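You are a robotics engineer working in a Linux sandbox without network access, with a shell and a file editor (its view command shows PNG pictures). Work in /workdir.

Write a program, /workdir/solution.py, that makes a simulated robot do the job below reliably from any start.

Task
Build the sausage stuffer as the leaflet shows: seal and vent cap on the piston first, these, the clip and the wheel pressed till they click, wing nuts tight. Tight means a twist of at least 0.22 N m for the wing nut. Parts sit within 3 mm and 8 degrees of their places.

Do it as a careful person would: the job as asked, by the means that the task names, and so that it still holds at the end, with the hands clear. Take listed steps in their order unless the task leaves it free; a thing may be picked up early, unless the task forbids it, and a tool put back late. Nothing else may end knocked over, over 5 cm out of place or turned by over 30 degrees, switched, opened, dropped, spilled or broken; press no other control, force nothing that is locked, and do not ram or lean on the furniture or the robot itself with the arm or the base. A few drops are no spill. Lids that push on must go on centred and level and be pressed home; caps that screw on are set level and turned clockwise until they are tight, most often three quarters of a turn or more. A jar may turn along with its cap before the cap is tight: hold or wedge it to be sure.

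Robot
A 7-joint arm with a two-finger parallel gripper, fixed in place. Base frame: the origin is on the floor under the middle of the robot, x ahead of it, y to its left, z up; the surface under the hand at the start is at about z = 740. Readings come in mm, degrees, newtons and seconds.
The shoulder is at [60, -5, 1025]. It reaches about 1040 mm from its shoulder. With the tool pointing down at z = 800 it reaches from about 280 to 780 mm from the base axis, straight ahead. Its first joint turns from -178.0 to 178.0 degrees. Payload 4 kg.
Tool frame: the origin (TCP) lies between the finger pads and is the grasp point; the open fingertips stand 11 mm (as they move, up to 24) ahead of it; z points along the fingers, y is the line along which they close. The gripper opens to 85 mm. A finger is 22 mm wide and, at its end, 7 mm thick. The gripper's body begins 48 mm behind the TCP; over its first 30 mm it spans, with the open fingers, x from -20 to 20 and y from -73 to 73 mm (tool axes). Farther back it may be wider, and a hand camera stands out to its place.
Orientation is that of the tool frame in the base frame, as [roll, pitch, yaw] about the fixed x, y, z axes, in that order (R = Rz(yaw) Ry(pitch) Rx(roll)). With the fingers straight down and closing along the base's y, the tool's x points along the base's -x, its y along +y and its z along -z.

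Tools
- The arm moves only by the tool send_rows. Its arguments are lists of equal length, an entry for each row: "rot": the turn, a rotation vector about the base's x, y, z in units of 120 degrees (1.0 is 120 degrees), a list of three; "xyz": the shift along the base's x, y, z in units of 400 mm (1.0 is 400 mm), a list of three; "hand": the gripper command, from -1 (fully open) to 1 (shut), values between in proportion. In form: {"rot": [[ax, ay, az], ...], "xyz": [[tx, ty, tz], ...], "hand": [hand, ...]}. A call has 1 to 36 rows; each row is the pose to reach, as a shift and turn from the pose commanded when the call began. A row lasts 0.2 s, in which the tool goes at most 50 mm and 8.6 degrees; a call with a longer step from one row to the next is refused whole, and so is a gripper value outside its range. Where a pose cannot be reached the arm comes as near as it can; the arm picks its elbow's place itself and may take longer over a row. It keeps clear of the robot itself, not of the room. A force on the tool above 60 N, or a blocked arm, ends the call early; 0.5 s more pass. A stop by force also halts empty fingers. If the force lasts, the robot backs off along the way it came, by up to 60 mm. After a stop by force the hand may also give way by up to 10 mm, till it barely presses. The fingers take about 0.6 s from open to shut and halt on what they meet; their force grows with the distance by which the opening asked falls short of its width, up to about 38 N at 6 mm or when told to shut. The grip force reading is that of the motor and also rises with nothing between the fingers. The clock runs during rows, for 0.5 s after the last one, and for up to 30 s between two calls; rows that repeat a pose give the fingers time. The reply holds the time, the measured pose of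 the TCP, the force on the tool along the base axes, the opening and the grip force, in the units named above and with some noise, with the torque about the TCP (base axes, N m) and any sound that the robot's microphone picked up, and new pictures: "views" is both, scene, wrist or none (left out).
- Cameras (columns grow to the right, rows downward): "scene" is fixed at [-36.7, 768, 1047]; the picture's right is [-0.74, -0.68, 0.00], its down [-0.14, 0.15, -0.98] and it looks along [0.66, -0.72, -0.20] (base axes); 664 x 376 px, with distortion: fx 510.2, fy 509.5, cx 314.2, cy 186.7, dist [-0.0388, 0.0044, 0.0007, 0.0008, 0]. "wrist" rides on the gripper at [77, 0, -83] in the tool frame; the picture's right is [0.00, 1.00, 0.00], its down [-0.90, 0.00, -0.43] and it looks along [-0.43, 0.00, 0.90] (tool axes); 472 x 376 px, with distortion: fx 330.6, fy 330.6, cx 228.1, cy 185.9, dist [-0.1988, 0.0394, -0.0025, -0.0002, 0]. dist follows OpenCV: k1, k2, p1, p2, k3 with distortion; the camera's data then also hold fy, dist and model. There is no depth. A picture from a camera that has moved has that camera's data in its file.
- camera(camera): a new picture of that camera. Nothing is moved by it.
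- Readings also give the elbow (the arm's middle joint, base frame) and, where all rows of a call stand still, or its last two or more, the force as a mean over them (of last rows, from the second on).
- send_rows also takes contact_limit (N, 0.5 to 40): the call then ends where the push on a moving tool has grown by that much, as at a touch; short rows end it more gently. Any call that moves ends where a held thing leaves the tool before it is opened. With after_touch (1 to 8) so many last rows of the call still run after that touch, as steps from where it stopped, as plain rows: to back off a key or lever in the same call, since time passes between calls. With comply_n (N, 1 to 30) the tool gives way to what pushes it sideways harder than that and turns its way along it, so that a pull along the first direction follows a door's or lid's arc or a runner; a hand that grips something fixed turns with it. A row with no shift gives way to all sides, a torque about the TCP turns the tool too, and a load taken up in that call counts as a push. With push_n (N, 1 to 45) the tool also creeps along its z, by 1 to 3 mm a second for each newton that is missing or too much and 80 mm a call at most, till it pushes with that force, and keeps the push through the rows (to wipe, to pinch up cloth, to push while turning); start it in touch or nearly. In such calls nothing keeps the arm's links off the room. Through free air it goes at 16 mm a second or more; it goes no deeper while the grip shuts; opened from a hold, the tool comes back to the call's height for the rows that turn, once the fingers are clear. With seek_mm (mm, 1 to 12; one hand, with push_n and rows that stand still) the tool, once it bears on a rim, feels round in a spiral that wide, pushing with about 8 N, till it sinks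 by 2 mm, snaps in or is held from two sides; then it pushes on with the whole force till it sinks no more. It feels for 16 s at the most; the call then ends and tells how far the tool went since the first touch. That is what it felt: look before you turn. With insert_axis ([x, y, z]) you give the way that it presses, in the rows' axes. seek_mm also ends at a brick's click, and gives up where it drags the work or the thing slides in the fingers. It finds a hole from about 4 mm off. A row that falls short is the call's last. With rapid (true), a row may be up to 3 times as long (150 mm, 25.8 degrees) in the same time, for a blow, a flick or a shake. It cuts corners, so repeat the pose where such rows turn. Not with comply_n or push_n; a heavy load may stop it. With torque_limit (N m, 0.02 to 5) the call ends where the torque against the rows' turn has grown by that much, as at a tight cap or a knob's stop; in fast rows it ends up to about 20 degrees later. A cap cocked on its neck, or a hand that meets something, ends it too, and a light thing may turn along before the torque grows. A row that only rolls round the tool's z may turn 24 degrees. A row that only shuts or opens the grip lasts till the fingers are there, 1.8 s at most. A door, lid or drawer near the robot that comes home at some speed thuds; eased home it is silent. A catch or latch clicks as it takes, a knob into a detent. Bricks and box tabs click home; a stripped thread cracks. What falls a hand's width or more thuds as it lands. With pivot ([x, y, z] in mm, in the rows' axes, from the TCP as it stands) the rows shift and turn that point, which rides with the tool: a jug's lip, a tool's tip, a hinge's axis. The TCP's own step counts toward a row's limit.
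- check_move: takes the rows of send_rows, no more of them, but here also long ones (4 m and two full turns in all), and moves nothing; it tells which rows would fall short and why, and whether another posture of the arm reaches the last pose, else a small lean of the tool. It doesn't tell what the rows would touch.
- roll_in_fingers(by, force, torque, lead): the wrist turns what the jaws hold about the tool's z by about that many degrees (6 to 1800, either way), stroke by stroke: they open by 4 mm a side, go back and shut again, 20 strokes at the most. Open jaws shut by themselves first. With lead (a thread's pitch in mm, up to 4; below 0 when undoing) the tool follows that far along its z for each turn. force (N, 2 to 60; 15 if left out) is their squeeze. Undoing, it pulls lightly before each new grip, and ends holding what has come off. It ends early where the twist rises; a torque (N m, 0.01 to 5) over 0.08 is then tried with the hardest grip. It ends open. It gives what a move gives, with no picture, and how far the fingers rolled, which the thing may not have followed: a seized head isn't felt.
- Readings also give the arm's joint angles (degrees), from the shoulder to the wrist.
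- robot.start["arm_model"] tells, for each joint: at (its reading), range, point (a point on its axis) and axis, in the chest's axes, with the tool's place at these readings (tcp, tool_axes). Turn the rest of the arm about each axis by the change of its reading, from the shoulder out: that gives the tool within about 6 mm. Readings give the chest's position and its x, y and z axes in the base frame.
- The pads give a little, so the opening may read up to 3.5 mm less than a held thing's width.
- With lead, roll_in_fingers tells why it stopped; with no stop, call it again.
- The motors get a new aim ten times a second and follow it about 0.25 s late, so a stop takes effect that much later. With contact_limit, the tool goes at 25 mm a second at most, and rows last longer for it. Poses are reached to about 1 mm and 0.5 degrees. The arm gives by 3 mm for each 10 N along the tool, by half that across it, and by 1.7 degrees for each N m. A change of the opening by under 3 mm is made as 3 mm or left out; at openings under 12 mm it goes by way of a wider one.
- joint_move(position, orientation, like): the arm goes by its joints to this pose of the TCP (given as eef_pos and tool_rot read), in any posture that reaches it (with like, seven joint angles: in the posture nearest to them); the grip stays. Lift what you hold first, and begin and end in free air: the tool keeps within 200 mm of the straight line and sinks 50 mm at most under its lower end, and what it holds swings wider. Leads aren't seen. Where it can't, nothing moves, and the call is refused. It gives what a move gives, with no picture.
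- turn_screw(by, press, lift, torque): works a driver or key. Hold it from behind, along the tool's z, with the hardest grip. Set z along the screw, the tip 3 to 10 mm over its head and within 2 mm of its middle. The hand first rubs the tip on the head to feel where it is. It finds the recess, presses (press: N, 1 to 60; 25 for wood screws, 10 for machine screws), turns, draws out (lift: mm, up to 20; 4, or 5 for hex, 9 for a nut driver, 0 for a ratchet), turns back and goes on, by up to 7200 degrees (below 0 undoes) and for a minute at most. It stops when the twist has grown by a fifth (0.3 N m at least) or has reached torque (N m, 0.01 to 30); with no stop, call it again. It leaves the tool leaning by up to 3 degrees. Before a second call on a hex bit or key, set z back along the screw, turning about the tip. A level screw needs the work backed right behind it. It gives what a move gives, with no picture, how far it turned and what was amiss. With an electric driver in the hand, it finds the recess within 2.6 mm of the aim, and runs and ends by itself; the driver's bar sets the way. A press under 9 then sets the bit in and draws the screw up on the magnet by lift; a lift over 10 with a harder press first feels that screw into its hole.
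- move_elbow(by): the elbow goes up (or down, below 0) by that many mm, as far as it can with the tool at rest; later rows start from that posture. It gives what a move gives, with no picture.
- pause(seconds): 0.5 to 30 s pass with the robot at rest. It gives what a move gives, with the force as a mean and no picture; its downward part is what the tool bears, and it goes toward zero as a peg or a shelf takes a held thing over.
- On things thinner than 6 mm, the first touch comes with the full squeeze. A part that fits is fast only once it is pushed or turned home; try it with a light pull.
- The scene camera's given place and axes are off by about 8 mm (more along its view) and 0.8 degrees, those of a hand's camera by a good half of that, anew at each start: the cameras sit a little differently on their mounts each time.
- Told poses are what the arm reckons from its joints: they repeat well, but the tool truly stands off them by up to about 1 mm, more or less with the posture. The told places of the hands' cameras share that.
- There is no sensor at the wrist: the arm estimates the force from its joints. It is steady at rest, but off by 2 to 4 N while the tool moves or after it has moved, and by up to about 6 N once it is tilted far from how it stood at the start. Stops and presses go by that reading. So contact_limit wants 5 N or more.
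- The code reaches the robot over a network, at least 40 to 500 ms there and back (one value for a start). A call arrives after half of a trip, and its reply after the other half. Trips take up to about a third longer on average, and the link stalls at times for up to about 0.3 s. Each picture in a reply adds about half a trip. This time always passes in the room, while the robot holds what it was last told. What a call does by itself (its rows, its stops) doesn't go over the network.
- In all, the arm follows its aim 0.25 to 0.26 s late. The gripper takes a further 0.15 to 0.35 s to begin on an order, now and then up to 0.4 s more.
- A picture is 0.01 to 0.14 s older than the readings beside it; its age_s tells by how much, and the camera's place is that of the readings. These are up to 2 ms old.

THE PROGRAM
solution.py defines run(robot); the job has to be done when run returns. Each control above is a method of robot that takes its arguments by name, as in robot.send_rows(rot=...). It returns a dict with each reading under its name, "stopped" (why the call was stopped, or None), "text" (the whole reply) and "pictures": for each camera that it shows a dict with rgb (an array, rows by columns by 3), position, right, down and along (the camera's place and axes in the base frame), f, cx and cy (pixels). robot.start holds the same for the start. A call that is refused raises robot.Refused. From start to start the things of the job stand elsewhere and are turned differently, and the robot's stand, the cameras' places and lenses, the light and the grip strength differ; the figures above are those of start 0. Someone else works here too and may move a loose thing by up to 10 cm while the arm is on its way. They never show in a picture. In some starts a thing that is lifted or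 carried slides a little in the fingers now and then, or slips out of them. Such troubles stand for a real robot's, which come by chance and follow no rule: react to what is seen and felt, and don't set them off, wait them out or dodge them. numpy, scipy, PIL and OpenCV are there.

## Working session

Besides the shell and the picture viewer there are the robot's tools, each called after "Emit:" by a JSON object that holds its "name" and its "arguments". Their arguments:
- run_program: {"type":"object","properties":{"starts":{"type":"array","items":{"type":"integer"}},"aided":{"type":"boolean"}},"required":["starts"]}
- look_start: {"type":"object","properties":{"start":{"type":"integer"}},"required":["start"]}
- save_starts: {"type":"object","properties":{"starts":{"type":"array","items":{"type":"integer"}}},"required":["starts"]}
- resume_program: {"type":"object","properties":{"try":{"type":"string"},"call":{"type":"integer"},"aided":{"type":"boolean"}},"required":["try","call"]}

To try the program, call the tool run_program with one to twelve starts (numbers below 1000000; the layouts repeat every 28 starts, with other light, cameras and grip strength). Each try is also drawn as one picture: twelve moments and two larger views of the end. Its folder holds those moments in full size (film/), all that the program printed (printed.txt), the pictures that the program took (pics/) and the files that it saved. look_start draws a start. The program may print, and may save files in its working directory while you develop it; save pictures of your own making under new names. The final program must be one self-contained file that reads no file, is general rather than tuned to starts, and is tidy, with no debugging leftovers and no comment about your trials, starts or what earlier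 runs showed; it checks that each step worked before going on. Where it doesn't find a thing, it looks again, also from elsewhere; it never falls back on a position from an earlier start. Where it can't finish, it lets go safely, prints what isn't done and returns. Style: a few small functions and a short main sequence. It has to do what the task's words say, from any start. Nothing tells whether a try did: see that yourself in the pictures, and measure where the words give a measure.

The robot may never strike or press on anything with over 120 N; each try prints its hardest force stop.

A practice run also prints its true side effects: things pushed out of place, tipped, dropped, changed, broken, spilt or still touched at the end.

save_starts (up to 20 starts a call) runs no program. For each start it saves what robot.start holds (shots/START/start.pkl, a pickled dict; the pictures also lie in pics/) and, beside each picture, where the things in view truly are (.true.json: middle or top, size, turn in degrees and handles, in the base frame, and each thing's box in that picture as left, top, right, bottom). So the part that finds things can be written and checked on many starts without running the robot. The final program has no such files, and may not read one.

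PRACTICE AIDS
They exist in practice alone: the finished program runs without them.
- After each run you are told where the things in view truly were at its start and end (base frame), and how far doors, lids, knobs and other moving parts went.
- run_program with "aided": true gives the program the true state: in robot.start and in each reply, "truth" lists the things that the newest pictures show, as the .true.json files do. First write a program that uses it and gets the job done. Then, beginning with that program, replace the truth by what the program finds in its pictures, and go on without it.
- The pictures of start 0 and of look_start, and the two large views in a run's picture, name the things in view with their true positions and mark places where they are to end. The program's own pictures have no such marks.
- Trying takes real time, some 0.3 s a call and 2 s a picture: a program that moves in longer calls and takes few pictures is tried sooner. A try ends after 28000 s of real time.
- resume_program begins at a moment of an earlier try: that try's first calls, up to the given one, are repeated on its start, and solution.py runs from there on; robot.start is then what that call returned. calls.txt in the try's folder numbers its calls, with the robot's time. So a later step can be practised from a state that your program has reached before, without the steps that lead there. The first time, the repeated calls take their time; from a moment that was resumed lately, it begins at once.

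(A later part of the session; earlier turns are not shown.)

```bash
cd /workdir; ls; ls old | tail -20; cat build.sh; wc -l src/*.py
```

```text
__pycache__
build.sh
dev
embed.sh
log.txt
old
pics
res.sh
runs
shots
solution.py
src
start0
tmp
solution_070.py
src_033
src_038
src_041
src_045
src_052
src_054
src_056
src_057
src_057b
src_061
src_068
src_070
src_ctx2
#!/bin/sh
# build.sh [addon]: solution.py from the sections, with a development add-on if given
cd /workdir; cat src/*.py dev/dbg.py > dev/lib.py
if [ -n "$1" ]; then cat dev/lib.py "$@" > solution.py; else cat src/*.py > solution.py; fi
python3 -m py_compile solution.py
  148 src/a_geometry.py
  207 src/b_robot.py
  208 src/c_parts.py
  221 src/d_vision.py
   66 src/e_search.py
  131 src/f_plan.py
  225 src/g_scene.py
  329 src/h_fitter.py
   24 src/i_main.py
 1559 total
```

```bash
cd /workdir; cp -r src old/src_086; ./build.sh; md5sum solution.py; cp solution.py old/solution_086.py; cat src/a_geometry.py src/b_robot.py
```

```text
1eb52d47a3fb24a8f97e8b5e4bbe5880  solution.py
"""Builds the sausage stuffer: finds each part with the hand camera, carries it to its seat and checks it."""
from dataclasses import dataclass, field, replace
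from functools import cache, cached_property, partial
from itertools import cycle, islice, pairwise, product

import cv2
import numpy as np
from numpy.linalg import inv, norm
from scipy.spatial.transform import Rotation


class Trouble(Exception):
    """A step did not work out."""


# ---------------------------------------------------------------- poses (4 x 4; mm and degrees)

def frame(at=(0, 0, 0), rpy=(0, 0, 0)):
    pose = np.eye(4)
    pose[:3, :3], pose[:3, 3] = Rotation.from_euler('xyz', rpy, degrees=True).as_matrix(), at
    return pose


def twist(step):
    """The pose of a shift (first three numbers) and a rotation vector (last three)."""
    pose = np.eye(4)
    pose[:3, :3], pose[:3, 3] = Rotation.from_rotvec(step[3:], degrees=True).as_matrix(), step[:3]
    return pose


def change(old, new):
    """The shift and rotation vector, in base axes, that lead from one pose to another."""
    turn = Rotation.from_matrix(new[:3, :3] @ old[:3, :3].T).as_rotvec(degrees=True)
    return np.r_[new[:3, 3] - old[:3, 3], turn]


def moved(pose, step):
    """The pose shifted, and turned about its own origin, in base axes."""
    new = twist(step) @ pose
    new[:3, 3] = pose[:3, 3] + step[:3]
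    return new


def put(pose, points):
    return np.asarray(points) @ pose[:3, :3].T + pose[:3, 3]


def up(pose, height):
    return frame((0, 0, height)) @ pose


def spin(angle):
    return frame(rpy=(0, 0, angle))


def hand(yaw, tilt):
    """The fingers point down, tilted toward the heading yaw; the camera is on that side."""
    return frame(rpy=(180, -tilt, yaw))


def heading(x, y, *_):
    return np.degrees(np.arctan2(y, x))


def grid(*axes):
    return np.stack(np.meshgrid(*axes, indexing='ij'), -1)


# ---------------------------------------------------------------- shapes

def lathe(profile, at=(0, 0), sides=24, arc=(0, 360)):
    a = np.radians(np.linspace(*arc, sides + 1))
    return np.array([np.c_[at[0] + r * np.cos(a), at[1] + r * np.sin(a), 0 * a + z] for r, z in profile])


def tube(inner, outer, z0, z1, **more):
    return lathe([(inner, z0), (outer, z0), (outer, z1), (inner, z1), (inner, z0)], **more)


def prism(corners, z0, z1):
    rim = np.array([*corners, corners[0]], float)
    hub = 0 * rim + rim[:-1].mean(0)
    return np.array([np.c_[xy, 0 * xy[:, 0] + z] for xy, z in ((hub, z0), (rim, z0), (rim, z1), (hub, z1))])


def box(x0, x1, y0, y1, z0, z1, r=0):
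    (x0, x1), (y0, y1) = sorted((x0, x1)), sorted((y0, y1))
    centres = (x1 - r, y1 - r), (x0 + r, y1 - r), (x0 + r, y0 + r), (x1 - r, y0 + r)
    return prism([(x + r * np.cos(a), y + r * np.sin(a)) for k, (x, y) in enumerate(centres)
                  for a in (k + np.linspace(0, 1, 5 if r else 1)) * np.pi / 2], z0, z1)


def turned(solid, rpy, at=(0, 0, 0)):
    return put(frame(at, rpy), solid)


class Mesh:
    """Solids made of four-sided faces, which can tell their visible edges and what they hide."""

    def __init__(self, *solids, clear=False):
        self.solids, self.clear = solids, clear
        quads, edges, sides = [], [], []
        for solid in solids:
            q = np.stack([solid[:-1, :-1], solid[:-1, 1:], solid[1:, 1:], solid[1:, :-1]], 2)
            index = sum(map(len, quads)) + np.arange(q[..., 0, 0].size).reshape(q.shape[:2])
            quads.append(q.reshape(-1, 4, 3))
            edges += [q[:, :, :2].reshape(-1, 2, 3), q[:, :, ::3].reshape(-1, 2, 3)]
            sides += [np.c_[index.ravel(), np.roll(index, 1, axis).ravel()] for axis in (0, 1)]
        self.quads, self.edges, self.sides = np.vstack(quads), np.vstack(edges), np.vstack(sides)
        self.corners = self.quads.reshape(-1, 3)
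        self.bounds = grid(*zip(self.corners.min(0), self.corners.max(0))).reshape(-1, 3)
        normals = np.cross(self.quads[:, 2] - self.quads[:, 0], self.quads[:, 3] - self.quads[:, 1])
        self.normals = normals / norm(normals, axis=1, keepdims=True)
        self.lengths = norm(self.edges[:, 1] - self.edges[:, 0], axis=1)
        self.sharp = self.normals[self.sides].prod(1).sum(1) < 0.8

    @cache
    def surface(self, spacing):
        points = []
        for a, b, c, d in self.quads:
            spans = max(norm(b - a), norm(c - d)), max(norm(d - a), norm(c - b))
            s, t = grid(*(np.linspace(0, 1, int(span / spacing) + 2) for span in spans)).reshape(-1, 2, 1).swapaxes(0, 1)
            points.append((1 - t) * (a + s * (b - a)) + t * (d + s * (c - d)))
        return np.vstack(points)

    def facing(self, eye):
        return ((eye - self.quads[:, 0]) * self.normals).sum(1) > 0

    def outline(self, eye, spacing):
        """Points along the silhouette and the sharp edges that face the eye, and the edges' directions."""
        front = self.facing(eye)[self.sides]
        shown = np.flatnonzero((front[:, 0] != front[:, 1]) | self.sharp & (front.any(1) | self.clear))
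        ends = np.cumsum(self.lengths[shown])
        marks = np.arange(spacing / 2, ends[-1], spacing)
        which = np.searchsorted(ends, marks)
        a, b = self.edges[shown[which]].swapaxes(0, 1)
        along = (b - a) / norm(b - a, axis=1, keepdims=True)
        return b - along * (ends[which] - marks)[:, None], along

    def hides(self, eye, points):
        front = self.facing(eye) & (not self.clear)
        rays, normals, points = self.quads[front] - eye, self.normals[front], points - eye
        behind = points @ normals.T < (normals * rays[:, 0]).sum(1) - 0.4
        for k in range(4):
            behind &= points @ np.cross(rays[:, k], rays[:, k - 1]).T >= -1e-3
        return behind.any(1)


# ---------------------------------------------------------------- the robot

TABLE = 740
CRUISE = TABLE + 205                     # the hand and its load travel above this height
SHOULDER = np.array([60, 0, 1025])
UPPER_ARM, FOREARM, WRIST = 420.8, 314.4, 309.6
LENS, LENS_AXIS = np.array([77, 0, -83]), np.array([-0.43, 0, 0.903])
OPEN = 85


def fingertip(gap):
    """How far the fingertips stand ahead of the TCP at that opening."""
    return np.sqrt(57.15 ** 2 - (gap / 2 - 6.2) ** 2) - 33.15


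@cache
def gripper(gap, whole=True):
    """The hand in the tool frame; if not whole, only what the hand camera sees of it."""
    z, y = fingertip(gap), gap / 2
    outlines = [(11.3, [(y, z), (y, z - 38), (y + 7, z - 38), (y + 7, z)]),
                (11.3, [(y + 7, z - 1), (y + 7, z - 38), (y + 15, z - 34), (y + 13, z - 12)]),
                (14, [(y + 15, z - 33), (y + 4, z - 42), (y + 22, z - 58), (y + 32, z - 49)]),
                (20, [(y + 10, z - 37), (y + 1, z - 42), (8, -74), (19, -82), (y + 14, z - 47)]),
                (14, [(y + 32, z - 49), (y + 20, z - 52), (30, -90), (68, -92)])]
    fingers = [turned(prism(outline, -half, half), (90, 0, yaw)) for half, outline in outlines for yaw in (90, -90)]
    body = [box(-20, 20, -45, 45, -100, -50), box(-40, 40, -40, 40, -145, -100), box(-62, -28, -15, 15, -120, -82),
            box(35, 98, -16, 16, -125, -80), box(-46, 46, -46, 46, -355, -145), box(40, 80, -47, 47, -170, -135)]
    return Mesh(*fingers, *body * whole)


def wrist(pose):
    return put(pose, (0, 0, -WRIST)) - SHOULDER


def joints(pose, like=np.zeros(7)):
    """The joint angles that reach the pose with the elbow up and the wrist as near to the given angles as can be."""
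    x, y, z = wrist(pose)
    span = np.clip(norm((x, y, z)), UPPER_ARM - FOREARM + 1, UPPER_ARM + FOREARM - 1)
    bend = np.degrees(np.arccos((span ** 2 - UPPER_ARM ** 2 - FOREARM ** 2) / (2 * UPPER_ARM * FOREARM)))
    lift = np.degrees(np.arccos((span ** 2 + UPPER_ARM ** 2 - FOREARM ** 2) / (2 * span * UPPER_ARM)))
    swing, lean = heading(x, y), heading(z, np.hypot(x, y)) - lift
    rest = frame(rpy=(0, lean + bend, swing)).T @ pose
    tilt = heading(rest[2, 2], norm(rest[:2, 2]))
    ways = [np.array([swing, lean, 0, bend, -heading(*side * rest[:, 2]), side * tilt, heading(*side * rest[2, :2])])
            for side in (1, -1)]
    return min(ways, key=lambda q: norm((q - like)[4:] * (1.5, 0, 1)))


def posture(q):
    """The pose of the tool at these joint angles."""
    upper = frame(SHOULDER, (0, q[1], q[0])) @ frame((0, 0, UPPER_ARM), (0, 0, -q[2]))
    lower = frame(rpy=(0, q[3], 0)) @ frame((0, 0, FOREARM), (0, 0, -q[4]))
    return upper @ lower @ frame(rpy=(0, q[5], 0)) @ frame((0, 0, WRIST), (0, 0, 180 - q[6]))


def strain(pose, above):
    """How near the arm gets to its limits on the way down to the pose; 1 or more is out of reach."""
    top = joints(above)
    return (abs(np.array([top, joints(pose, top)])[:, 3:] - (81, 0, 0, 0)) / (59, 150, 110, 160)).max()


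def cruising(pose, load=None):
    """The pose raised until the hand and its load (points in the tool frame) are above all parts."""
    points = gripper(0).corners if load is None else np.vstack([gripper(0).corners, load])
    return up(pose, max(0, CRUISE - put(pose, points)[:, 2].min()))


def drawn_in(pose):
    """The pose drawn toward the robot as far as the arm's length demands."""
    x, y, z = wrist(pose)
    excess = max(0, 1 - np.sqrt(722 ** 2 - z ** 2) / np.hypot(x, y))
    return frame((-x * excess, -y * excess, 0)) @ pose


class Arm:
    """Moves the robot; all steps are reckoned from the measured pose."""

    def __init__(self, robot):
        self.robot, self.opening, self.clicks = robot, OPEN, 0
        self.load, self.soft = None, False                   # the held part's points in the tool frame; whether it gives way
        self.note(robot.start)

    def note(self, reply):
        """Takes in the robot's reply and tells why the call was stopped, if it was."""
        self.reply, self.pose, self.gap = reply, frame(reply['eef_pos'], reply['tool_rot']), reply['finger_gap']
        self.angles, self.force = np.array(reply['joint angles']), np.array(reply.get('mean force', reply['contact_force']))
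        self.torque = reply['ft_torque'][2]
        self.clicks += any(sound in reply.get('heard', '') for sound in ('snap', 'click'))
        emptied = 'left the tool' in (reply['stopped'] or '')
        if self.load is not None and (emptied or self.gap < self.opening + 2 and not self.soft):
            self.load = None
            raise Trouble('it slipped out of the fingers')
        return None if emptied else reply['stopped']

    def picture(self):
        return self.robot.camera(camera='wrist')['pictures']['wrist']

    def order(self, steps):
        steps, grip = np.array(steps, float), 1 - 2 * self.opening / OPEN
        return dict(xyz=(steps[:, :3] / 400).tolist(), rot=(steps[:, 3:] / 120).tolist(), hand=[grip] * len(steps))

    def rows(self, steps, **options):
        return self.note(self.robot.send_rows(**self.order(steps), **options))

    def reaches(self, poses):
        """Tells whether the arm could go through these poses."""
        return 'would fall short' not in self.robot.check_move(**self.order([change(self.pose, pose) for pose in poses]))

    def shift(self, step, pace=40, sweep=6, **options):
        """Goes straight by that step, at most pace mm and sweep degrees a row; tells why it stopped early, if so."""
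        count = int(max(norm(step[:3]) / pace, norm(step[3:]) / sweep)) + 1
        for done in range(0, count, 34):
            marks = np.arange(1, min(34, count - done) + 1)
            if self.rows(np.outer([*marks, marks[-1]], step) / count, **options):
                return self.reply['stopped']

    def move(self, pose, **options):
        for _ in range(3):
            if self.shift(change(self.pose, pose), **options):
                raise Trouble('the hand met something')
            if norm(change(self.pose, pose)) < 3:
                return
        if norm(change(self.pose, pose)) > 5:
            raise Trouble('a pose was out of reach')

    def follow(self, poses):
        """Goes through poses that lie a row apart."""
        for done in range(0, len(poses), 34):
            self.move(poses[done])
            if self.rows([change(self.pose, pose) for pose in poses[done:done + 35]]):
                raise Trouble('the hand met something')

    def settle(self, pose, point=(0, 0, 0), **options):
        """Moves to the pose again and again, as the joints stick a little, until that point of the tool is just there."""
        for tolerance in np.linspace(0.25, 0.7, 10):
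            self.move(pose, **options)
            if norm((put(self.pose, point) - put(pose, point)) * (1, 1, 0.4)) < tolerance:
                return

    def aloft(self, q):
        return drawn_in(cruising(posture(q), self.load))

    def hop(self, pose, like):
        """Goes to the pose by the joints or, if that is refused, in short straight steps along the same way."""
        angles = Rotation.from_matrix(pose[:3, :3]).as_euler('xyz', degrees=True)
        try:
            reply = self.robot.joint_move(position=pose[:3, 3].tolist(), orientation=angles.tolist(), like=like.tolist())
        except self.robot.Refused:
            for q in np.linspace(self.angles, like, 7)[1:-1]:
                self.move(self.aloft(q))
            return self.move(pose)
        if self.note(reply):
            raise Trouble('the arm met something')

    def rise(self):
        """Goes straight up until the hand and its load are above all parts."""
        top = drawn_in(cruising(self.pose, self.load))
        if top[2, 3] > self.pose[2, 3] + 2:
            self.move(top)

    def travel(self, pose):
        """Goes straight up, across by the joints, and straight down to the pose."""
        self.rise()
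        end = drawn_in(cruising(pose, self.load))
        now, then = self.angles, joints(end)
        hops = int(np.max(np.abs(then - now) / (45, 35, 60, 45, 50, 40, 170))) + 1
        for q in np.linspace(now, then, hops + 1)[1:-1]:
            self.hop(self.aloft(q), q)
        self.hop(end, then)
        self.move(pose)

    def grip(self, opening):
        opening = np.clip(opening, 0, OPEN)
        if opening != self.opening:
            self.opening = opening
            self.rows(np.zeros((3, 6)))

    def lower(self, depth):
        """Goes down slowly by that depth, or until it touches something."""
        self.shift((0, 0, -depth, 0, 0, 0), pace=2, contact_limit=6)

    def bear(self, force, free, floor=0):
        """Pushes straight down with that force (over the reading in free air), till a click or down to the floor's height."""
        clicks = self.clicks
        for _ in range(14):
            excess = self.force - free - (0, 0, force)
            if self.clicks > clicks or abs(excess[2]) < 1.5 or self.pose[2, 3] < floor:
                break
            step = np.clip(excess * (0.2, 0.2, 0.6), (-1, -1, -4), (1, 1, 6))
            self.rows([[*step, 0, 0, 0]] * 3)

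    def feel(self):
        """Feels round for the hole, bearing on its rim, and pushes in."""
        self.rows(np.zeros((3, 6)), push_n=8, seek_mm=4, insert_axis=[0, 0, -1])

    def wring(self, torque):
        """Turns clockwise in small steps until the twist reads that much at rest; tells whether it came to that."""
        for _ in range(15):
            self.rows([[0, 0, 0, 0, 0, -2.5]] * 3)
            if self.torque > torque:
                return True

    def turn(self, angle, sweep, **options):
        """Turns clockwise about the vertical, at most sweep degrees a row; tells why it stopped early, if so."""
        return self.shift((0, 0, 0, 0, 0, -angle), sweep=sweep, **options)
```

```bash
cd /workdir; cat src/g_scene.py
```

```text
# ---------------------------------------------------------------- keeping track of the parts

FAN = [(460, -15), (460, 10), (460, 35), (460, 58), (700, 50), (700, 33), (700, 16), (700, -1), (700, -18)]
STAND_VIEWS = [(290, 90, 20), (290, 0, 0), (250, 0, 55), (250, -60, 45), (290, -90, 20)]
SEEN = 0.35                              # the least match at which a part counts as seen
VIVID = SEAL, CAP, CLIP, WHEEL           # the parts whose colour sets them off from what they sit on


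class Scene:
    """What the hand camera has shown of the table."""

    def __init__(self, arm):
        self.arm, self.mount, self.table = arm, np.eye(4), None
        self.clutter = np.full(CELLS, TABLE, np.float32)
        self.poses, self.fitted = {}, ()                     # of the loose parts; the parts that sit on their hosts
        self.upset, self.blanks = set(), []                  # the parts that may have fallen over; places visited in vain

    def mesh(self, part):
        return joined(part, self.fitted)

    def things(self, *left_out):
        return {part: (self.mesh(part), pose) for part, pose in self.poses.items() if part not in left_out}

    def room(self, *left_out, fixed=()):
        return Room(self.clutter, self.things(*left_out), set(KIT) - {STAND, *fixed})

    def middle(self, part):
        return np.minimum(put(self.poses[part], part.mesh.bounds.mean(0)), (np.inf, np.inf, TABLE + 25))

    def fall(self, part):
        """How the part has fallen over, if it has."""
        ways = rests(part)
        return max(ways, key=lambda fall: ways[fall][2, :3] @ self.poses[part][2, :3])

    def ready(self, part):
        """Tells whether the part lies flat on the table in its usual rest."""
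        return norm(self.poses[part][2] - up(part.rest, TABLE)[2]) < 0.1

    def hemmed(self, part, stand):
        """Tells whether the hand could not get at the part once the stuffer, at that pose, is built up to it."""
        room = Room(self.clutter, {STAND: (joined(STAND, tuple(KIT[1:KIT.index(part)])), stand)}, ())
        return np.isinf(room.gripping(part, self.poses[part], [*part.grips, *part.spares]).min())

    def shoot(self):
        shot = Shot(self.arm.picture(), self.arm.pose, self.arm.gap)
        shot.camera = shot.camera @ self.mount
        return shot

    def look(self, target, distance, yaw, tilt):
        self.arm.rise()
        self.arm.grip(OPEN)
        self.arm.travel(viewpoint(self.room(), target, distance, yaw, tilt))
        return self.shoot()

    def sweep(self, offset):
        """Pictures from high above, all over the table."""
        self.arm.rise()
        self.arm.grip(OPEN)
        shots = []
        for radius, angle in FAN:
            below = frame((*SHOULDER[:2], TABLE), (0, 0, angle + offset)) @ frame((radius, 0, 0))
            self.arm.travel(below @ hand(0, 25) @ frame(-LENS - LENS_AXIS * 430))
            shots.append(self.shoot())
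        return shots

    def adjust(self, shots):
        """Corrects the camera's place, in these and all later pictures, by what they show of the stand."""
        self.poses[STAND], error, match = calibrate(self.poses[STAND], shots)
        if match < 0.4:
            raise Trouble('the stand is not seen clearly')
        self.mount = self.mount @ error
        for shot in shots:
            shot.camera = shot.camera @ error

    def begin(self, attempt):
        """Finds the stand, sets the camera right by it, and finds the other parts."""
        shots = self.sweep(4 * attempt)
        self.table, self.poses = table_colour(shots), {}
        self.poses[STAND] = max((calibrate(pose, shots) for pose, _ in spot(STAND, STAND.rest, shots, [], self.table)),
                                key=lambda found: found[2])[0]
        self.adjust(shots)
        self.survey(shots)
        self.clutter = chart(shots, self.things().values(), self.table)
        self.adjust(shots + [self.look(put(self.poses[STAND], (0, -10, 60)), *view) for view in STAND_VIEWS])

    def survey(self, shots):
        """Finds the loose parts anew."""
        self.poses = {STAND: self.poses[STAND]}
        for part in BARREL, PISTON, CROSSHEAD, SEAL, WHEEL, NOZZLE, CLIP, CAP, *NUTS:
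            if part not in self.fitted:
                self.locate(part, shots, self.poses[STAND][:3, 3], 520)

    def rivals(self, part):
        """The things within whose outlines the part is not sought. If it has fallen, only those of a like colour."""
        if part not in self.upset:
            return list(self.things(part).values())
        like = GREYS if part.colour in GREYS else [part.colour]
        above_plate = Mesh(*self.mesh(STAND).solids[1:]), self.poses[STAND]
        return [thing for other, thing in self.things(part).items() if other.colour in like] + [above_plate] * (like is GREYS)

    def guesses(self, part, shots, middle, radius):
        """Poses in which the part may lie, with how well the colours bear them out."""
        for rest in [rest for fall, rest in rests(part).items() if not fall or part in self.upset and fall is not FLIP]:
            for pose, fill in spot(part, rest, shots, self.rivals(part), self.table, middle, radius):
                if fill > (0.25 if part in self.upset else 0.4) and 0 <= self.clutter[cells(pose[None, :2, 3])] - TABLE < 150:
                    yield pose, fill
        if part in self.poses.keys() - (self.upset - {STAND}):
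            yield self.poses[part], 0.6 if part is STAND else 0.45

    def locate(self, part, shots, middle, radius, sides=()):
        """Searches pictures from above for the part, around the middle; tells whether it is there."""
        mesh, others, upset, found = self.mesh(part), self.things(part).values(), part in self.upset - {STAND}, []
        masks = {shot: np.where(shot.cover([shot.fingers, *self.rivals(part)]), 0.5, shot.coloured(part.colour, self.table))
                 for shot in (*shots, *sides) if upset}
        axis = mesh.bounds.mean(0) + np.outer((-0.5, 0.5), (0, 0, np.ptp(mesh.bounds, axis=0).max()))
        for start, fill in self.guesses(part, shots, middle, radius):
            (pose, match), doubt = align(mesh, start, [*shots, *sides], others), 0
            if upset:
                askew, rival = tumble(mesh, start, masks, others)
                if norm(put(askew, axis) - put(pose, axis), axis=1).max() < 3.5:
                    match = max(match, rival)
                elif rival - 0.1 > match:
                    pose, match, doubt = up(askew, 1.5), rival, 0.1
            if match > (0.5 if part is SEAL and sides else SEEN) and fill + match > (0.8 if upset else 0.9):
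                doubt += sum(norm((put(pose, axis.mean(0)) - blank)[:2]) < 40 for blank in self.blanks) / 3
                found.append((match + fill / (5 if upset else 1) - doubt, pose))
        if found:
            self.poses[part] = max(found, key=lambda entry: entry[0])[1]
        return bool(found)

    def refine(self, part, shots, spread=SLIDING):
        pose, match = align(self.mesh(part), self.poses[part], shots, self.things(part).values(), spread)
        if match < SEEN:
            raise Trouble(f'the {part.name} is not where it was')
        self.poses[part] = pose

    def aim(self, part, shot):
        """Corrects the pose of the part's host by a close picture, paying no heed to what towers over the seat."""
        host, top = part.host, part.seat[2, 3] + part.hovers[0] + 20
        mesh = joined(host, tuple(other for other in self.fitted if put(other.seat, other.mesh.bounds)[:, 2].max() < top))
        pose, match = align(mesh, self.poses[host], [shot], self.things(host).values(), (3, 3, 0, 0, 0, 3 if host.marks else 0.5))
        if match < 0.25:
            raise Trouble(f'the {host.name} is not where it was')
        self.poses[host] = pose

    def glimpse(self, part):
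        """Close pictures of the part, if it is still at or near its last known place; more if it may have fallen."""
        for distance in (400 if part is STAND else 230, 400) * (part in self.poses):
            shot = self.look(middle := self.middle(part), distance, 0, 30)
            if not self.locate(part, [shot], middle, 130):
                continue
            if part not in self.upset - {STAND}:
                return [shot]
            sides = [self.look(self.middle(part), 220, *view) for view in ((-60, 55), (60, 55), (0, -5))]
            if self.locate(part, [shot], middle, 130, sides):
                return [shot, *sides]

    def find(self, part):
        """Takes a close look at the part, searching the table for it if need be."""
        if not (shots := self.glimpse(part)):
            self.upset.add(part)
            self.survey(views := self.sweep(np.random.uniform(-8, 8)))
            if not (shots := self.glimpse(part)):
                self.blanks += [self.middle(part)] if part in self.poses else []
                raise Trouble(f'the {part.name} is nowhere to be seen')
            self.clutter = chart(views, self.things().values(), self.table)
        if part is SEAL:
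            self.poses[part] = max(ends(part, self.poses[part]), key=lambda pose: pose[2, 2])
        if part is BARREL and part in self.upset:
            self.upend(shots)
        if self.ready(part) and (part.marks or part is CAP):
            self.face(part, shots[0])

    def register(self, part, shots):
        """Shifts the pictures' cameras so that all of them agree on where the part is."""
        for shot in shots:
            pose, _ = align(self.mesh(part), self.poses[part], [shot], self.things(part).values(), (4, 4, 0, 0, 0, 0))
            shot.camera = self.poses[part] @ inv(pose) @ shot.camera
        return shots

    def upend(self, shots):
        """Tells the barrel's ends apart and, if it stands on one, finds its outlet."""
        pose, other = ends(BARREL, self.poses[BARREL])
        if np.median([pallor(other, shot) - pallor(pose, shot) for shot in shots]) > 0.18 * pose[2, 2]:
            self.poses[BARREL] = pose = other
        if abs(pose[2, 2]) > 0.7:
            self.poses[BARREL] = orient(BARREL, pose, self.register(BARREL, shots), self.things(BARREL).values(), self.table)

    def face(self, part, shot):
        """Finds out, from two more pictures, which way a round part or the cap faces."""
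        middle = put(self.poses[part], (0, 0, 8))
        if part is CAP:
            yaw = (heading(*self.poses[part][:, 2]) - heading(*middle - SHOULDER) + 90) % 180 - 90
            shots = self.register(part, [shot] + [self.look(middle, 170, yaw, tilt) for tilt in (-15, 65)])
            self.poses[part] = max(ends(part, self.poses[part]), key=lambda pose: hollow(pose, shots))
        else:
            shots = self.register(part, [shot] + [self.look(middle, 250, 0, tilt) for tilt in (-10, 60)])
            self.poses[part] = orient(part, self.poses[part], shots, self.things(part).values(), self.table)
        self.refine(part, shots, (2, 2, 0, 0, 0, 3))

    def unfit(self, part):
        self.fitted = tuple(other for other in self.fitted if other is not part)

    def confirm(self, part, seat):
        """Tells whether the part is seen on that seat: from where the hand is, or else from elsewhere."""
        self.unfit(part)
        loose = dict(self.poses)
        self.poses[part] = pose = up(self.poses[part.host], part.short) @ seat
        for view in (None, (230, 0, 40), (230, 50, 15)):
            shot = self.look(put(pose, part.mesh.corners.mean(0)), *view) if view else self.shoot()
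            others = self.things(part).values()
            found, match = align(self.mesh(part), pose, [shot], others, (1, 1, 5, 1, 1, 5))
            fill = shot.fill(shot.coloured(part.colour, self.table), part.mesh, found, others)
            if match > (0.3 if part in (CAP, CLIP, WHEEL) else 0.48) and (fill > 0.4 or part not in VIVID):
                if found[2, 3] - pose[2, 3] > part.jam:      # it stands on the rim of its seat
                    self.poses[part] = found
                    self.upset.discard(part)
                    return False
                self.fitted += (part,)
                del self.poses[part]
                return True
        self.poses = loose
        self.upset.add(part)
```

```bash
cd /workdir; cat src/h_fitter.py src/i_main.py
```

```text
# ---------------------------------------------------------------- handling the parts

NUDGES = [(0, 0), (0, 0), (0.7, 0), (-0.7, 0), (0, 0.7), (0, -0.7), (1.5, 0), (-1.5, 0), (0, 1.5), (0, -1.5)]
TIGHT = 0.45                             # N m: what the task asks for, and a margin for the noise of the reading


class Fitter:
    """Carries the parts to their seats and fastens them."""

    def __init__(self, robot):
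        self.arm = Arm(robot)
        self.scene = Scene(self.arm)
        self.part = self.held = self.origin = None           # the part in hand, its pose there, and where it was taken
        self.width = 0                                       # of what the fingers were last shut on
        self.seats, self.clicks = {}, 0                      # the seats that parts were brought to; the clicks of earlier parts
        self.nudges = {part: cycle(NUDGES) for part in KIT}

    def take(self, part, grip):
        """Shuts the fingers on the part, and returns its pose in the tool frame."""
        arm, scene = self.arm, self.scene
        arm.rise()
        arm.grip(grip.width + SLACK)
        arm.travel(up(scene.poses[part] @ grip.pose, 50))
        scene.refine(part, [scene.shoot()], (20, 20, 0, 0, 0, 1 if part.marks else 10))
        goal = scene.poses[part] @ grip.pose
        arm.move(up(goal, 12), contact_limit=12)
        arm.settle(goal, contact_limit=10)
        self.width = grip.width
        arm.grip(grip.width - grip.play - 8)
        if not (grip.soft or -3.5 - grip.play < arm.gap - grip.width < 3.5):
            raise Trouble(f'the fingers missed the {part.name}')
        return twist(change(frame(), inv(arm.pose) @ goal) * (1, 0, 1, 0, 1, 0)) @ inv(grip.pose)

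    def pick(self, part, grip):
        self.held = self.take(part, grip)
        self.part, self.origin = part, self.scene.poses[part]
        self.arm.load, self.arm.soft = put(self.held, part.mesh.bounds), grip.soft

    def sight(self):
        """Checks whether the part has slid in the fingers, and returns the picture."""
        shot, mesh = self.scene.shoot(), self.scene.mesh(self.part)
        pose, match = align(mesh, shot.tool @ self.held, [shot], [], SLIPPING, shot.tool)
        points, pixels, _ = shot.edges(mesh, shot.tool @ self.held, [])
        slid = norm(shot.pixels(points, pose) - pixels, axis=1).mean() > 2.5
        if match < (0.45 if slid else 0.25):
            raise Trouble(f'the {self.part.name} has shifted in the fingers')
        self.held = moved(self.held, change(self.held, inv(shot.tool) @ pose) * (slid, 1, slid, slid, slid, slid))
        if self.part is BARREL:
            turns = map(spin, (0, *np.arange(-10, 10.1, 0.5)))
            self.held = self.held @ max(turns, key=lambda turn: max(3, clarity(*BARREL.marks, BARREL, pose @ turn, shot)))
        self.scene.poses[self.part] = shot.tool @ self.held
        return shot

    def carry(self, goal, drop):
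        """Takes the held part to the goal, from which it is to go down by the drop: low, so that it cannot fall far."""
        arm, load = self.arm, put(self.held, self.scene.mesh(self.part).surface(6))
        for way in self.scene.room(self.part).routes(arm.pose, goal, gripper(round(arm.gap)).surface(6), load):
            if arm.reaches([*way[::len(way) // 33 + 1], way[-1], goal, up(goal, -drop)]):
                arm.follow(way)
                return arm.shift(change(arm.pose, goal), contact_limit=10)
        arm.travel(goal)

    def release(self):
        self.part = self.arm.load = None
        self.arm.grip(self.width + 10)
        self.arm.move(up(self.arm.pose, 50))

    def set_down(self, pose):
        self.carry(up(pose @ inv(self.held), 14), 14)
        self.arm.lower(17)
        self.arm.shift((0, 0, 0.7, 0, 0, 0))
        self.scene.poses[self.part] = pose
        self.release()

    def recover(self):
        """Puts back what the hand holds, or notes where it fell, and gets clear."""
        if self.arm.load is not None:
            part = self.part
            self.set_down(self.origin)
            self.seats.pop(part, None)
        elif self.part:
            self.arm.grip(self.width + 10)
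            self.scene.poses[self.part] = frame((*self.arm.pose[:2, 3], TABLE)) @ self.part.rest
            self.scene.upset.add(self.part)
            self.part = None
        else:
            self.arm.grip(self.arm.gap + 10)
        self.arm.rise()

    def shelve(self, part, use=None, waiting=()):
        """Moves the part to a free place, lying so that use(room, pose) is low; or else what keeps the hand from it."""
        room, rest, grips = self.scene.room(part, fixed=waiting), part.rest, [*part.grips, *part.spares]
        if fall := self.scene.fall(part):
            twin = min((self.scene.poses[part] @ spin(angle) for angle in fall.twins), key=partial(room.turning, fall))
            if room.turning(fall, twin) < BLOCKED:
                self.scene.poses[part], rest, grips, use = twin, fall.onto, fall.turns, lambda room, pose: 0
            else:
                rest, grips, use = fall.rest, fall.holds, lambda room, pose: room.turning(fall, pose)
        if np.isinf(room.gripping(part, self.scene.poses[part], grips)).all():
            grips = [*grips, *pinches(part, self.scene.poses[part])]
        costs = room.gripping(part, self.scene.poses[part], grips)
        if costs.min() >= BLOCKED:
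            grip = cheapest(grips, costs, f'the {part.name} cannot be gripped')
            return self.clear(room.hits(reach_of(self.scene.poses[part] @ grip.pose, grip.width + SLACK)), *waiting, part)
        grips, costs = zip(*((grip, cost) for grip, cost in zip(grips, costs) if cost < BLOCKED))
        use = use or (lambda room, pose: room.gripping(part, pose, part.grips).min())
        options, site = [], put(within_reach(self.scene.poses[STAND]), (0, -25, 0))
        for point in islice(room.spots(part, rest, self.scene.middle(part), site), 10):
            for pose in (frame(point, (0, 0, yaw)) @ rest for yaw in ROUND):
                if (later := use(room, pose)) < BLOCKED:
                    totals = 2 * later + room.gripping(part, pose, grips) + costs
                    options += [(totals.min(), pose, grips[totals.argmin()])] * bool(totals.min() < BLOCKED)
            if any(option[0] < 5 for option in options):
                break
        _, pose, grip = cheapest(options, [option[0] for option in options], f'there is no place for the {part.name}')
        self.pick(part, grip)
        self.set_down(pose)

    def clear(self, blockers, *waiting):
        """Moves the first of these parts out of the way."""
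        self.scene.find(blockers[0])
        self.shelve(blockers[0], waiting=waiting)

    def move_piston(self):
        """Moves the piston to where the hand has room to fit the seal and the cap on it."""
        self.shelve(PISTON, lambda room, pose: room.seating(SEAL, pose).min() + room.seating(CAP, pose).min())

    def right(self, part):
        """Finds the part and, if it has fallen over or onto something, puts it right."""
        for _ in range(7):
            self.scene.find(part)
            if part is SEAL and norm((self.scene.middle(SEAL) - self.scene.poses[PISTON][:3, 3])[:2]) < 30:
                self.shift_seal(ROUND, 0)
                self.seats[SEAL] = SEAL.seat
                raise Trouble('it hung askew on the piston')
            if self.scene.ready(part):
                return
            self.shelve(part)
        raise Trouble(f'the {part.name} keeps lying the wrong way')

    def draw_stand(self, attempt):
        """Slides the stand toward the robot if the hand cannot work straight down on it, and makes room around it."""
        scene = self.scene
        if attempt:
            scene.find(STAND)
        for _ in range(10):
            start, room = scene.poses[STAND], scene.room(STAND)
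            step = change(start, end := within_reach(start))
            if hemmed := [part for part in scene.things(STAND) if scene.hemmed(part, end)]:
                self.clear(hemmed)
                continue
            if norm(step) < 1:
                return
            costs = scene.room().gripping(STAND, start, STAND.grips) + room.gripping(STAND, end, STAND.grips)
            grip = cheapest(STAND.grips, costs, 'the stand cannot be gripped')
            body = np.vstack([STAND.mesh.surface(3), reach_of(grip.pose, grip.width + SLACK)])
            swept = np.vstack([put(moved(start, step * share), body) for share in np.linspace(0, 1 + 10 / norm(step), 8)])
            if blockers := [part for part in room.hits(swept) if part]:
                self.clear(blockers)
                continue
            self.take(STAND, grip)
            self.arm.move(moved(self.arm.pose, step), pace=5)
            self.release()
            scene.poses[STAND] = end
            scene.find(STAND)
        raise Trouble('there is still no room to work')

    def fetch(self, part):
        """Picks the part up with a grip that can seat it, making room first if need be; returns its seat."""
        scene, host = self.scene, part.host
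        for _ in range(7):
            if host is not STAND:
                self.right(host)
            self.right(part)
            room = scene.room(part, fixed=[host])
            seating = room.seating(part, scene.poses[host])
            costs = seating + room.gripping(part, scene.poses[part], part.grips)
            if costs.min() < BLOCKED:
                way, grip = np.unravel_index(costs.argmin(), costs.shape)
                self.pick(part, part.grips[grip])
                return seats(part)[way]
            if seating.min() < BLOCKED:
                self.shelve(part, lambda room, pose: (seating + room.gripping(part, pose, part.grips)).min())
            elif host is not STAND:
                self.move_piston()
            else:
                seat, grip = cheapest(list(product(seats(part), part.grips)), seating.ravel(), 'its seat is out of reach')
                self.clear(room.hits(reach_of(up(scene.poses[host], part.short) @ seat @ grip.pose, grip.width + 10)))
        raise Trouble('there is no room to take it')

    def insert(self, part, seat):
        """Lines the held part up over its seat and lowers it in; returns the force reading in free air."""
        arm, scene = self.arm, self.scene

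        def goal(height, nudge=(0, 0)):
            return scene.poses[part.host] @ frame((*nudge, height)) @ seat @ inv(self.held)
        self.carry(goal(part.hovers[0]), part.hovers[0] - part.short)
        self.seats[part] = seat
        for attempt, nudge in zip(range(8), self.nudges[part]):
            for height in part.hovers[-1 if attempt else 0:]:
                arm.move(goal(height), contact_limit=12)
                scene.aim(part, self.sight())
            arm.settle(goal(height, nudge), self.held[:3, 3])
            free = arm.force
            arm.lower(height - part.short + 5)
            arm.bear(8 if part.feels else 3, free)
            if part.feels and change(goal(0), arm.pose)[2] > part.jam:
                arm.feel()
            if change(goal(0), arm.pose)[2] < part.jam:
                return free
            arm.move(up(arm.pose, 8))
        raise Trouble('it does not go in')

    def fit(self, part):
        """Brings the part to its seat and lets go of it there."""
        arm = self.arm
        self.seats.pop(part, None)
        free = self.insert(part, self.fetch(part))
        arm.load = None
        if part.push and not self.clicked():
            arm.bear(part.push, free)
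        if part.short:
            arm.move(up(arm.pose, 1.5))
        else:
            arm.bear(1, free)
        self.release()

    def clicked(self):
        return self.arm.clicks > self.clicks

    def tamp(self, part):
        """Presses on the seated part with the fingertips until it clicks; if they slide off the seal, then at another spot."""
        arm, scene, host = self.arm, self.scene, part.host
        costs = scene.room(fixed=KIT).tamping(part, scene.poses[host])
        if host is PISTON and np.isinf(costs).all():
            self.move_piston()
            raise Trouble('there was no room to press it')

        def goal(height):
            return up(scene.poses[host] @ part.seat @ press.pose, height)
        for _ in range(3):
            press = cheapest(part.tamps, costs, 'there is no room to press it')
            costs[costs.argmin()] += 10
            arm.rise()
            arm.grip(press.width)
            arm.travel(goal(35))
            scene.aim(part, scene.shoot())
            arm.settle(goal(9))
            free = arm.force
            arm.lower(13)
            floor = arm.pose[2, 3] - 2.2 if part is SEAL else 0
            arm.bear(34, free, floor)
            slid = arm.pose[2, 3] < floor
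            arm.move(goal(35))
            if self.clicked() or not slid:
                return

    def shift_seal(self, yaws, aside):
        """Takes the seal, which lies round the piston's rod, by its outside and lets it drop that far off the middle."""
        arm, scene, around = self.arm, self.scene, grips(70.6, (0, 0, 1.5), 8, yaws, (60, *range(35, 95, 5)))
        costs = scene.room(SEAL, fixed=KIT).gripping(SEAL, up(scene.poses[SEAL], 4), around)
        if np.isinf(costs).all():
            self.shelve(PISTON)
            raise Trouble('there was no room to take it')
        self.take(SEAL, around[costs.argmin()])
        step = scene.poses[PISTON][:3, 3] - scene.middle(SEAL) - aside * arm.pose[:3, 2]
        there = frame(step * (1, 1, 0)) @ arm.pose
        for pose in up(arm.pose, 23), up(there, 23), up(there, 12):
            arm.move(pose, pace=5)
        self.release()

    def flip_seal(self):
        """Takes the loose seal off the piston and turns it over. Its sides look alike, but only one of them clicks."""
        scene = self.scene
        scene.find(PISTON)
        scene.unfit(SEAL)
        scene.poses[SEAL] = scene.poses[PISTON] @ SEAL.seat
        self.shift_seal((*range(-30, 31, 15), *range(120, 241, 15)), 25)         # clear of the piston's vent
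        del self.seats[SEAL]
        for _ in range(4):
            scene.find(SEAL)
            if scene.ready(SEAL):
                scene.poses[SEAL] = ends(SEAL, scene.poses[SEAL])[1]
                return self.shelve(SEAL)
            self.shelve(SEAL, lambda room, pose: room.turning(FLIP, ends(SEAL, pose)[1]), [PISTON])

    def tighten(self, nut):
        """Turns the nut down its stud, half a turn at a stroke, until it is tight."""
        arm, scene, grip = self.arm, self.scene, nut.grips[0]
        arm.grip(46)
        arm.travel(up(scene.poses[STAND] @ self.seats[nut] @ grip.pose, 40))
        scene.aim(nut, scene.shoot())
        hold, snug = up(scene.poses[STAND] @ self.seats[nut] @ grip.pose, 1), False
        arm.move(hold)
        for _ in range(24):
            arm.turn(-180 * ((160 - arm.angles[6]) // 180), 20)
            arm.move(hold @ spin(heading(*(inv(hold) @ arm.pose)[:, 0])))
            free = arm.torque
            arm.grip(grip.width - 8)
            if arm.gap < grip.width - 4:
                raise Trouble('the fingers missed it')
            if snug and arm.wring(free + TIGHT):
                arm.grip(46)
                return arm.move(up(arm.pose, 50))
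            snug = arm.turn(min(180, arm.angles[6] + 160), 8, torque_limit=TIGHT)
            hold[:2, 3] = (hold[:2, 3] + arm.pose[:2, 3]) / 2        # the stud is midway between a stroke's ends
            arm.grip(46)
        raise Trouble('it does not get tight')

    def mount(self, part, attempt):
        """Seats the part, unless it already sits there, and fastens it."""
        if attempt:
            self.right(part.host)
        else:
            self.clicks = self.arm.clicks
        if not (part in self.seats and self.scene.confirm(part, self.seats[part])):
            self.fit(part)
            if not self.scene.confirm(part, self.seats[part]):
                raise Trouble('it is not on its seat')
        if part.tamps and not self.clicked():
            self.tamp(part)
            if not self.clicked():
                if part is SEAL and part in self.scene.upset:
                    self.flip_seal()
                raise Trouble('it has not clicked')
        if part in NUTS:
            self.tighten(part)


# ---------------------------------------------------------------- the job

def persist(fitter, name, step):
    """Tries a step a few times, getting clear after each failure; tells whether it worked."""
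    for attempt in range(12):
        try:
            if attempt:
                fitter.recover()
            step(attempt)
            return True
        except Exception as trouble:
            print(f'Trying to {name}: {trouble}.')
    return False


def run(robot):
    fitter = Fitter(robot)
    steps = [(f'fit the {part.name}', partial(fitter.mount, part)) for part in KIT[1:]]
    steps.insert(2, ('bring the stand within reach', fitter.draw_stand))
    steps.insert(0, ('find the parts', fitter.scene.begin))
    while steps and persist(fitter, *steps[0]):
        del steps[0]
    persist(fitter, 'get clear', lambda attempt: fitter.recover())
    print('Not done: ' + ', '.join(name for name, _ in steps) + '.' if steps else 'The sausage stuffer is built.')
```

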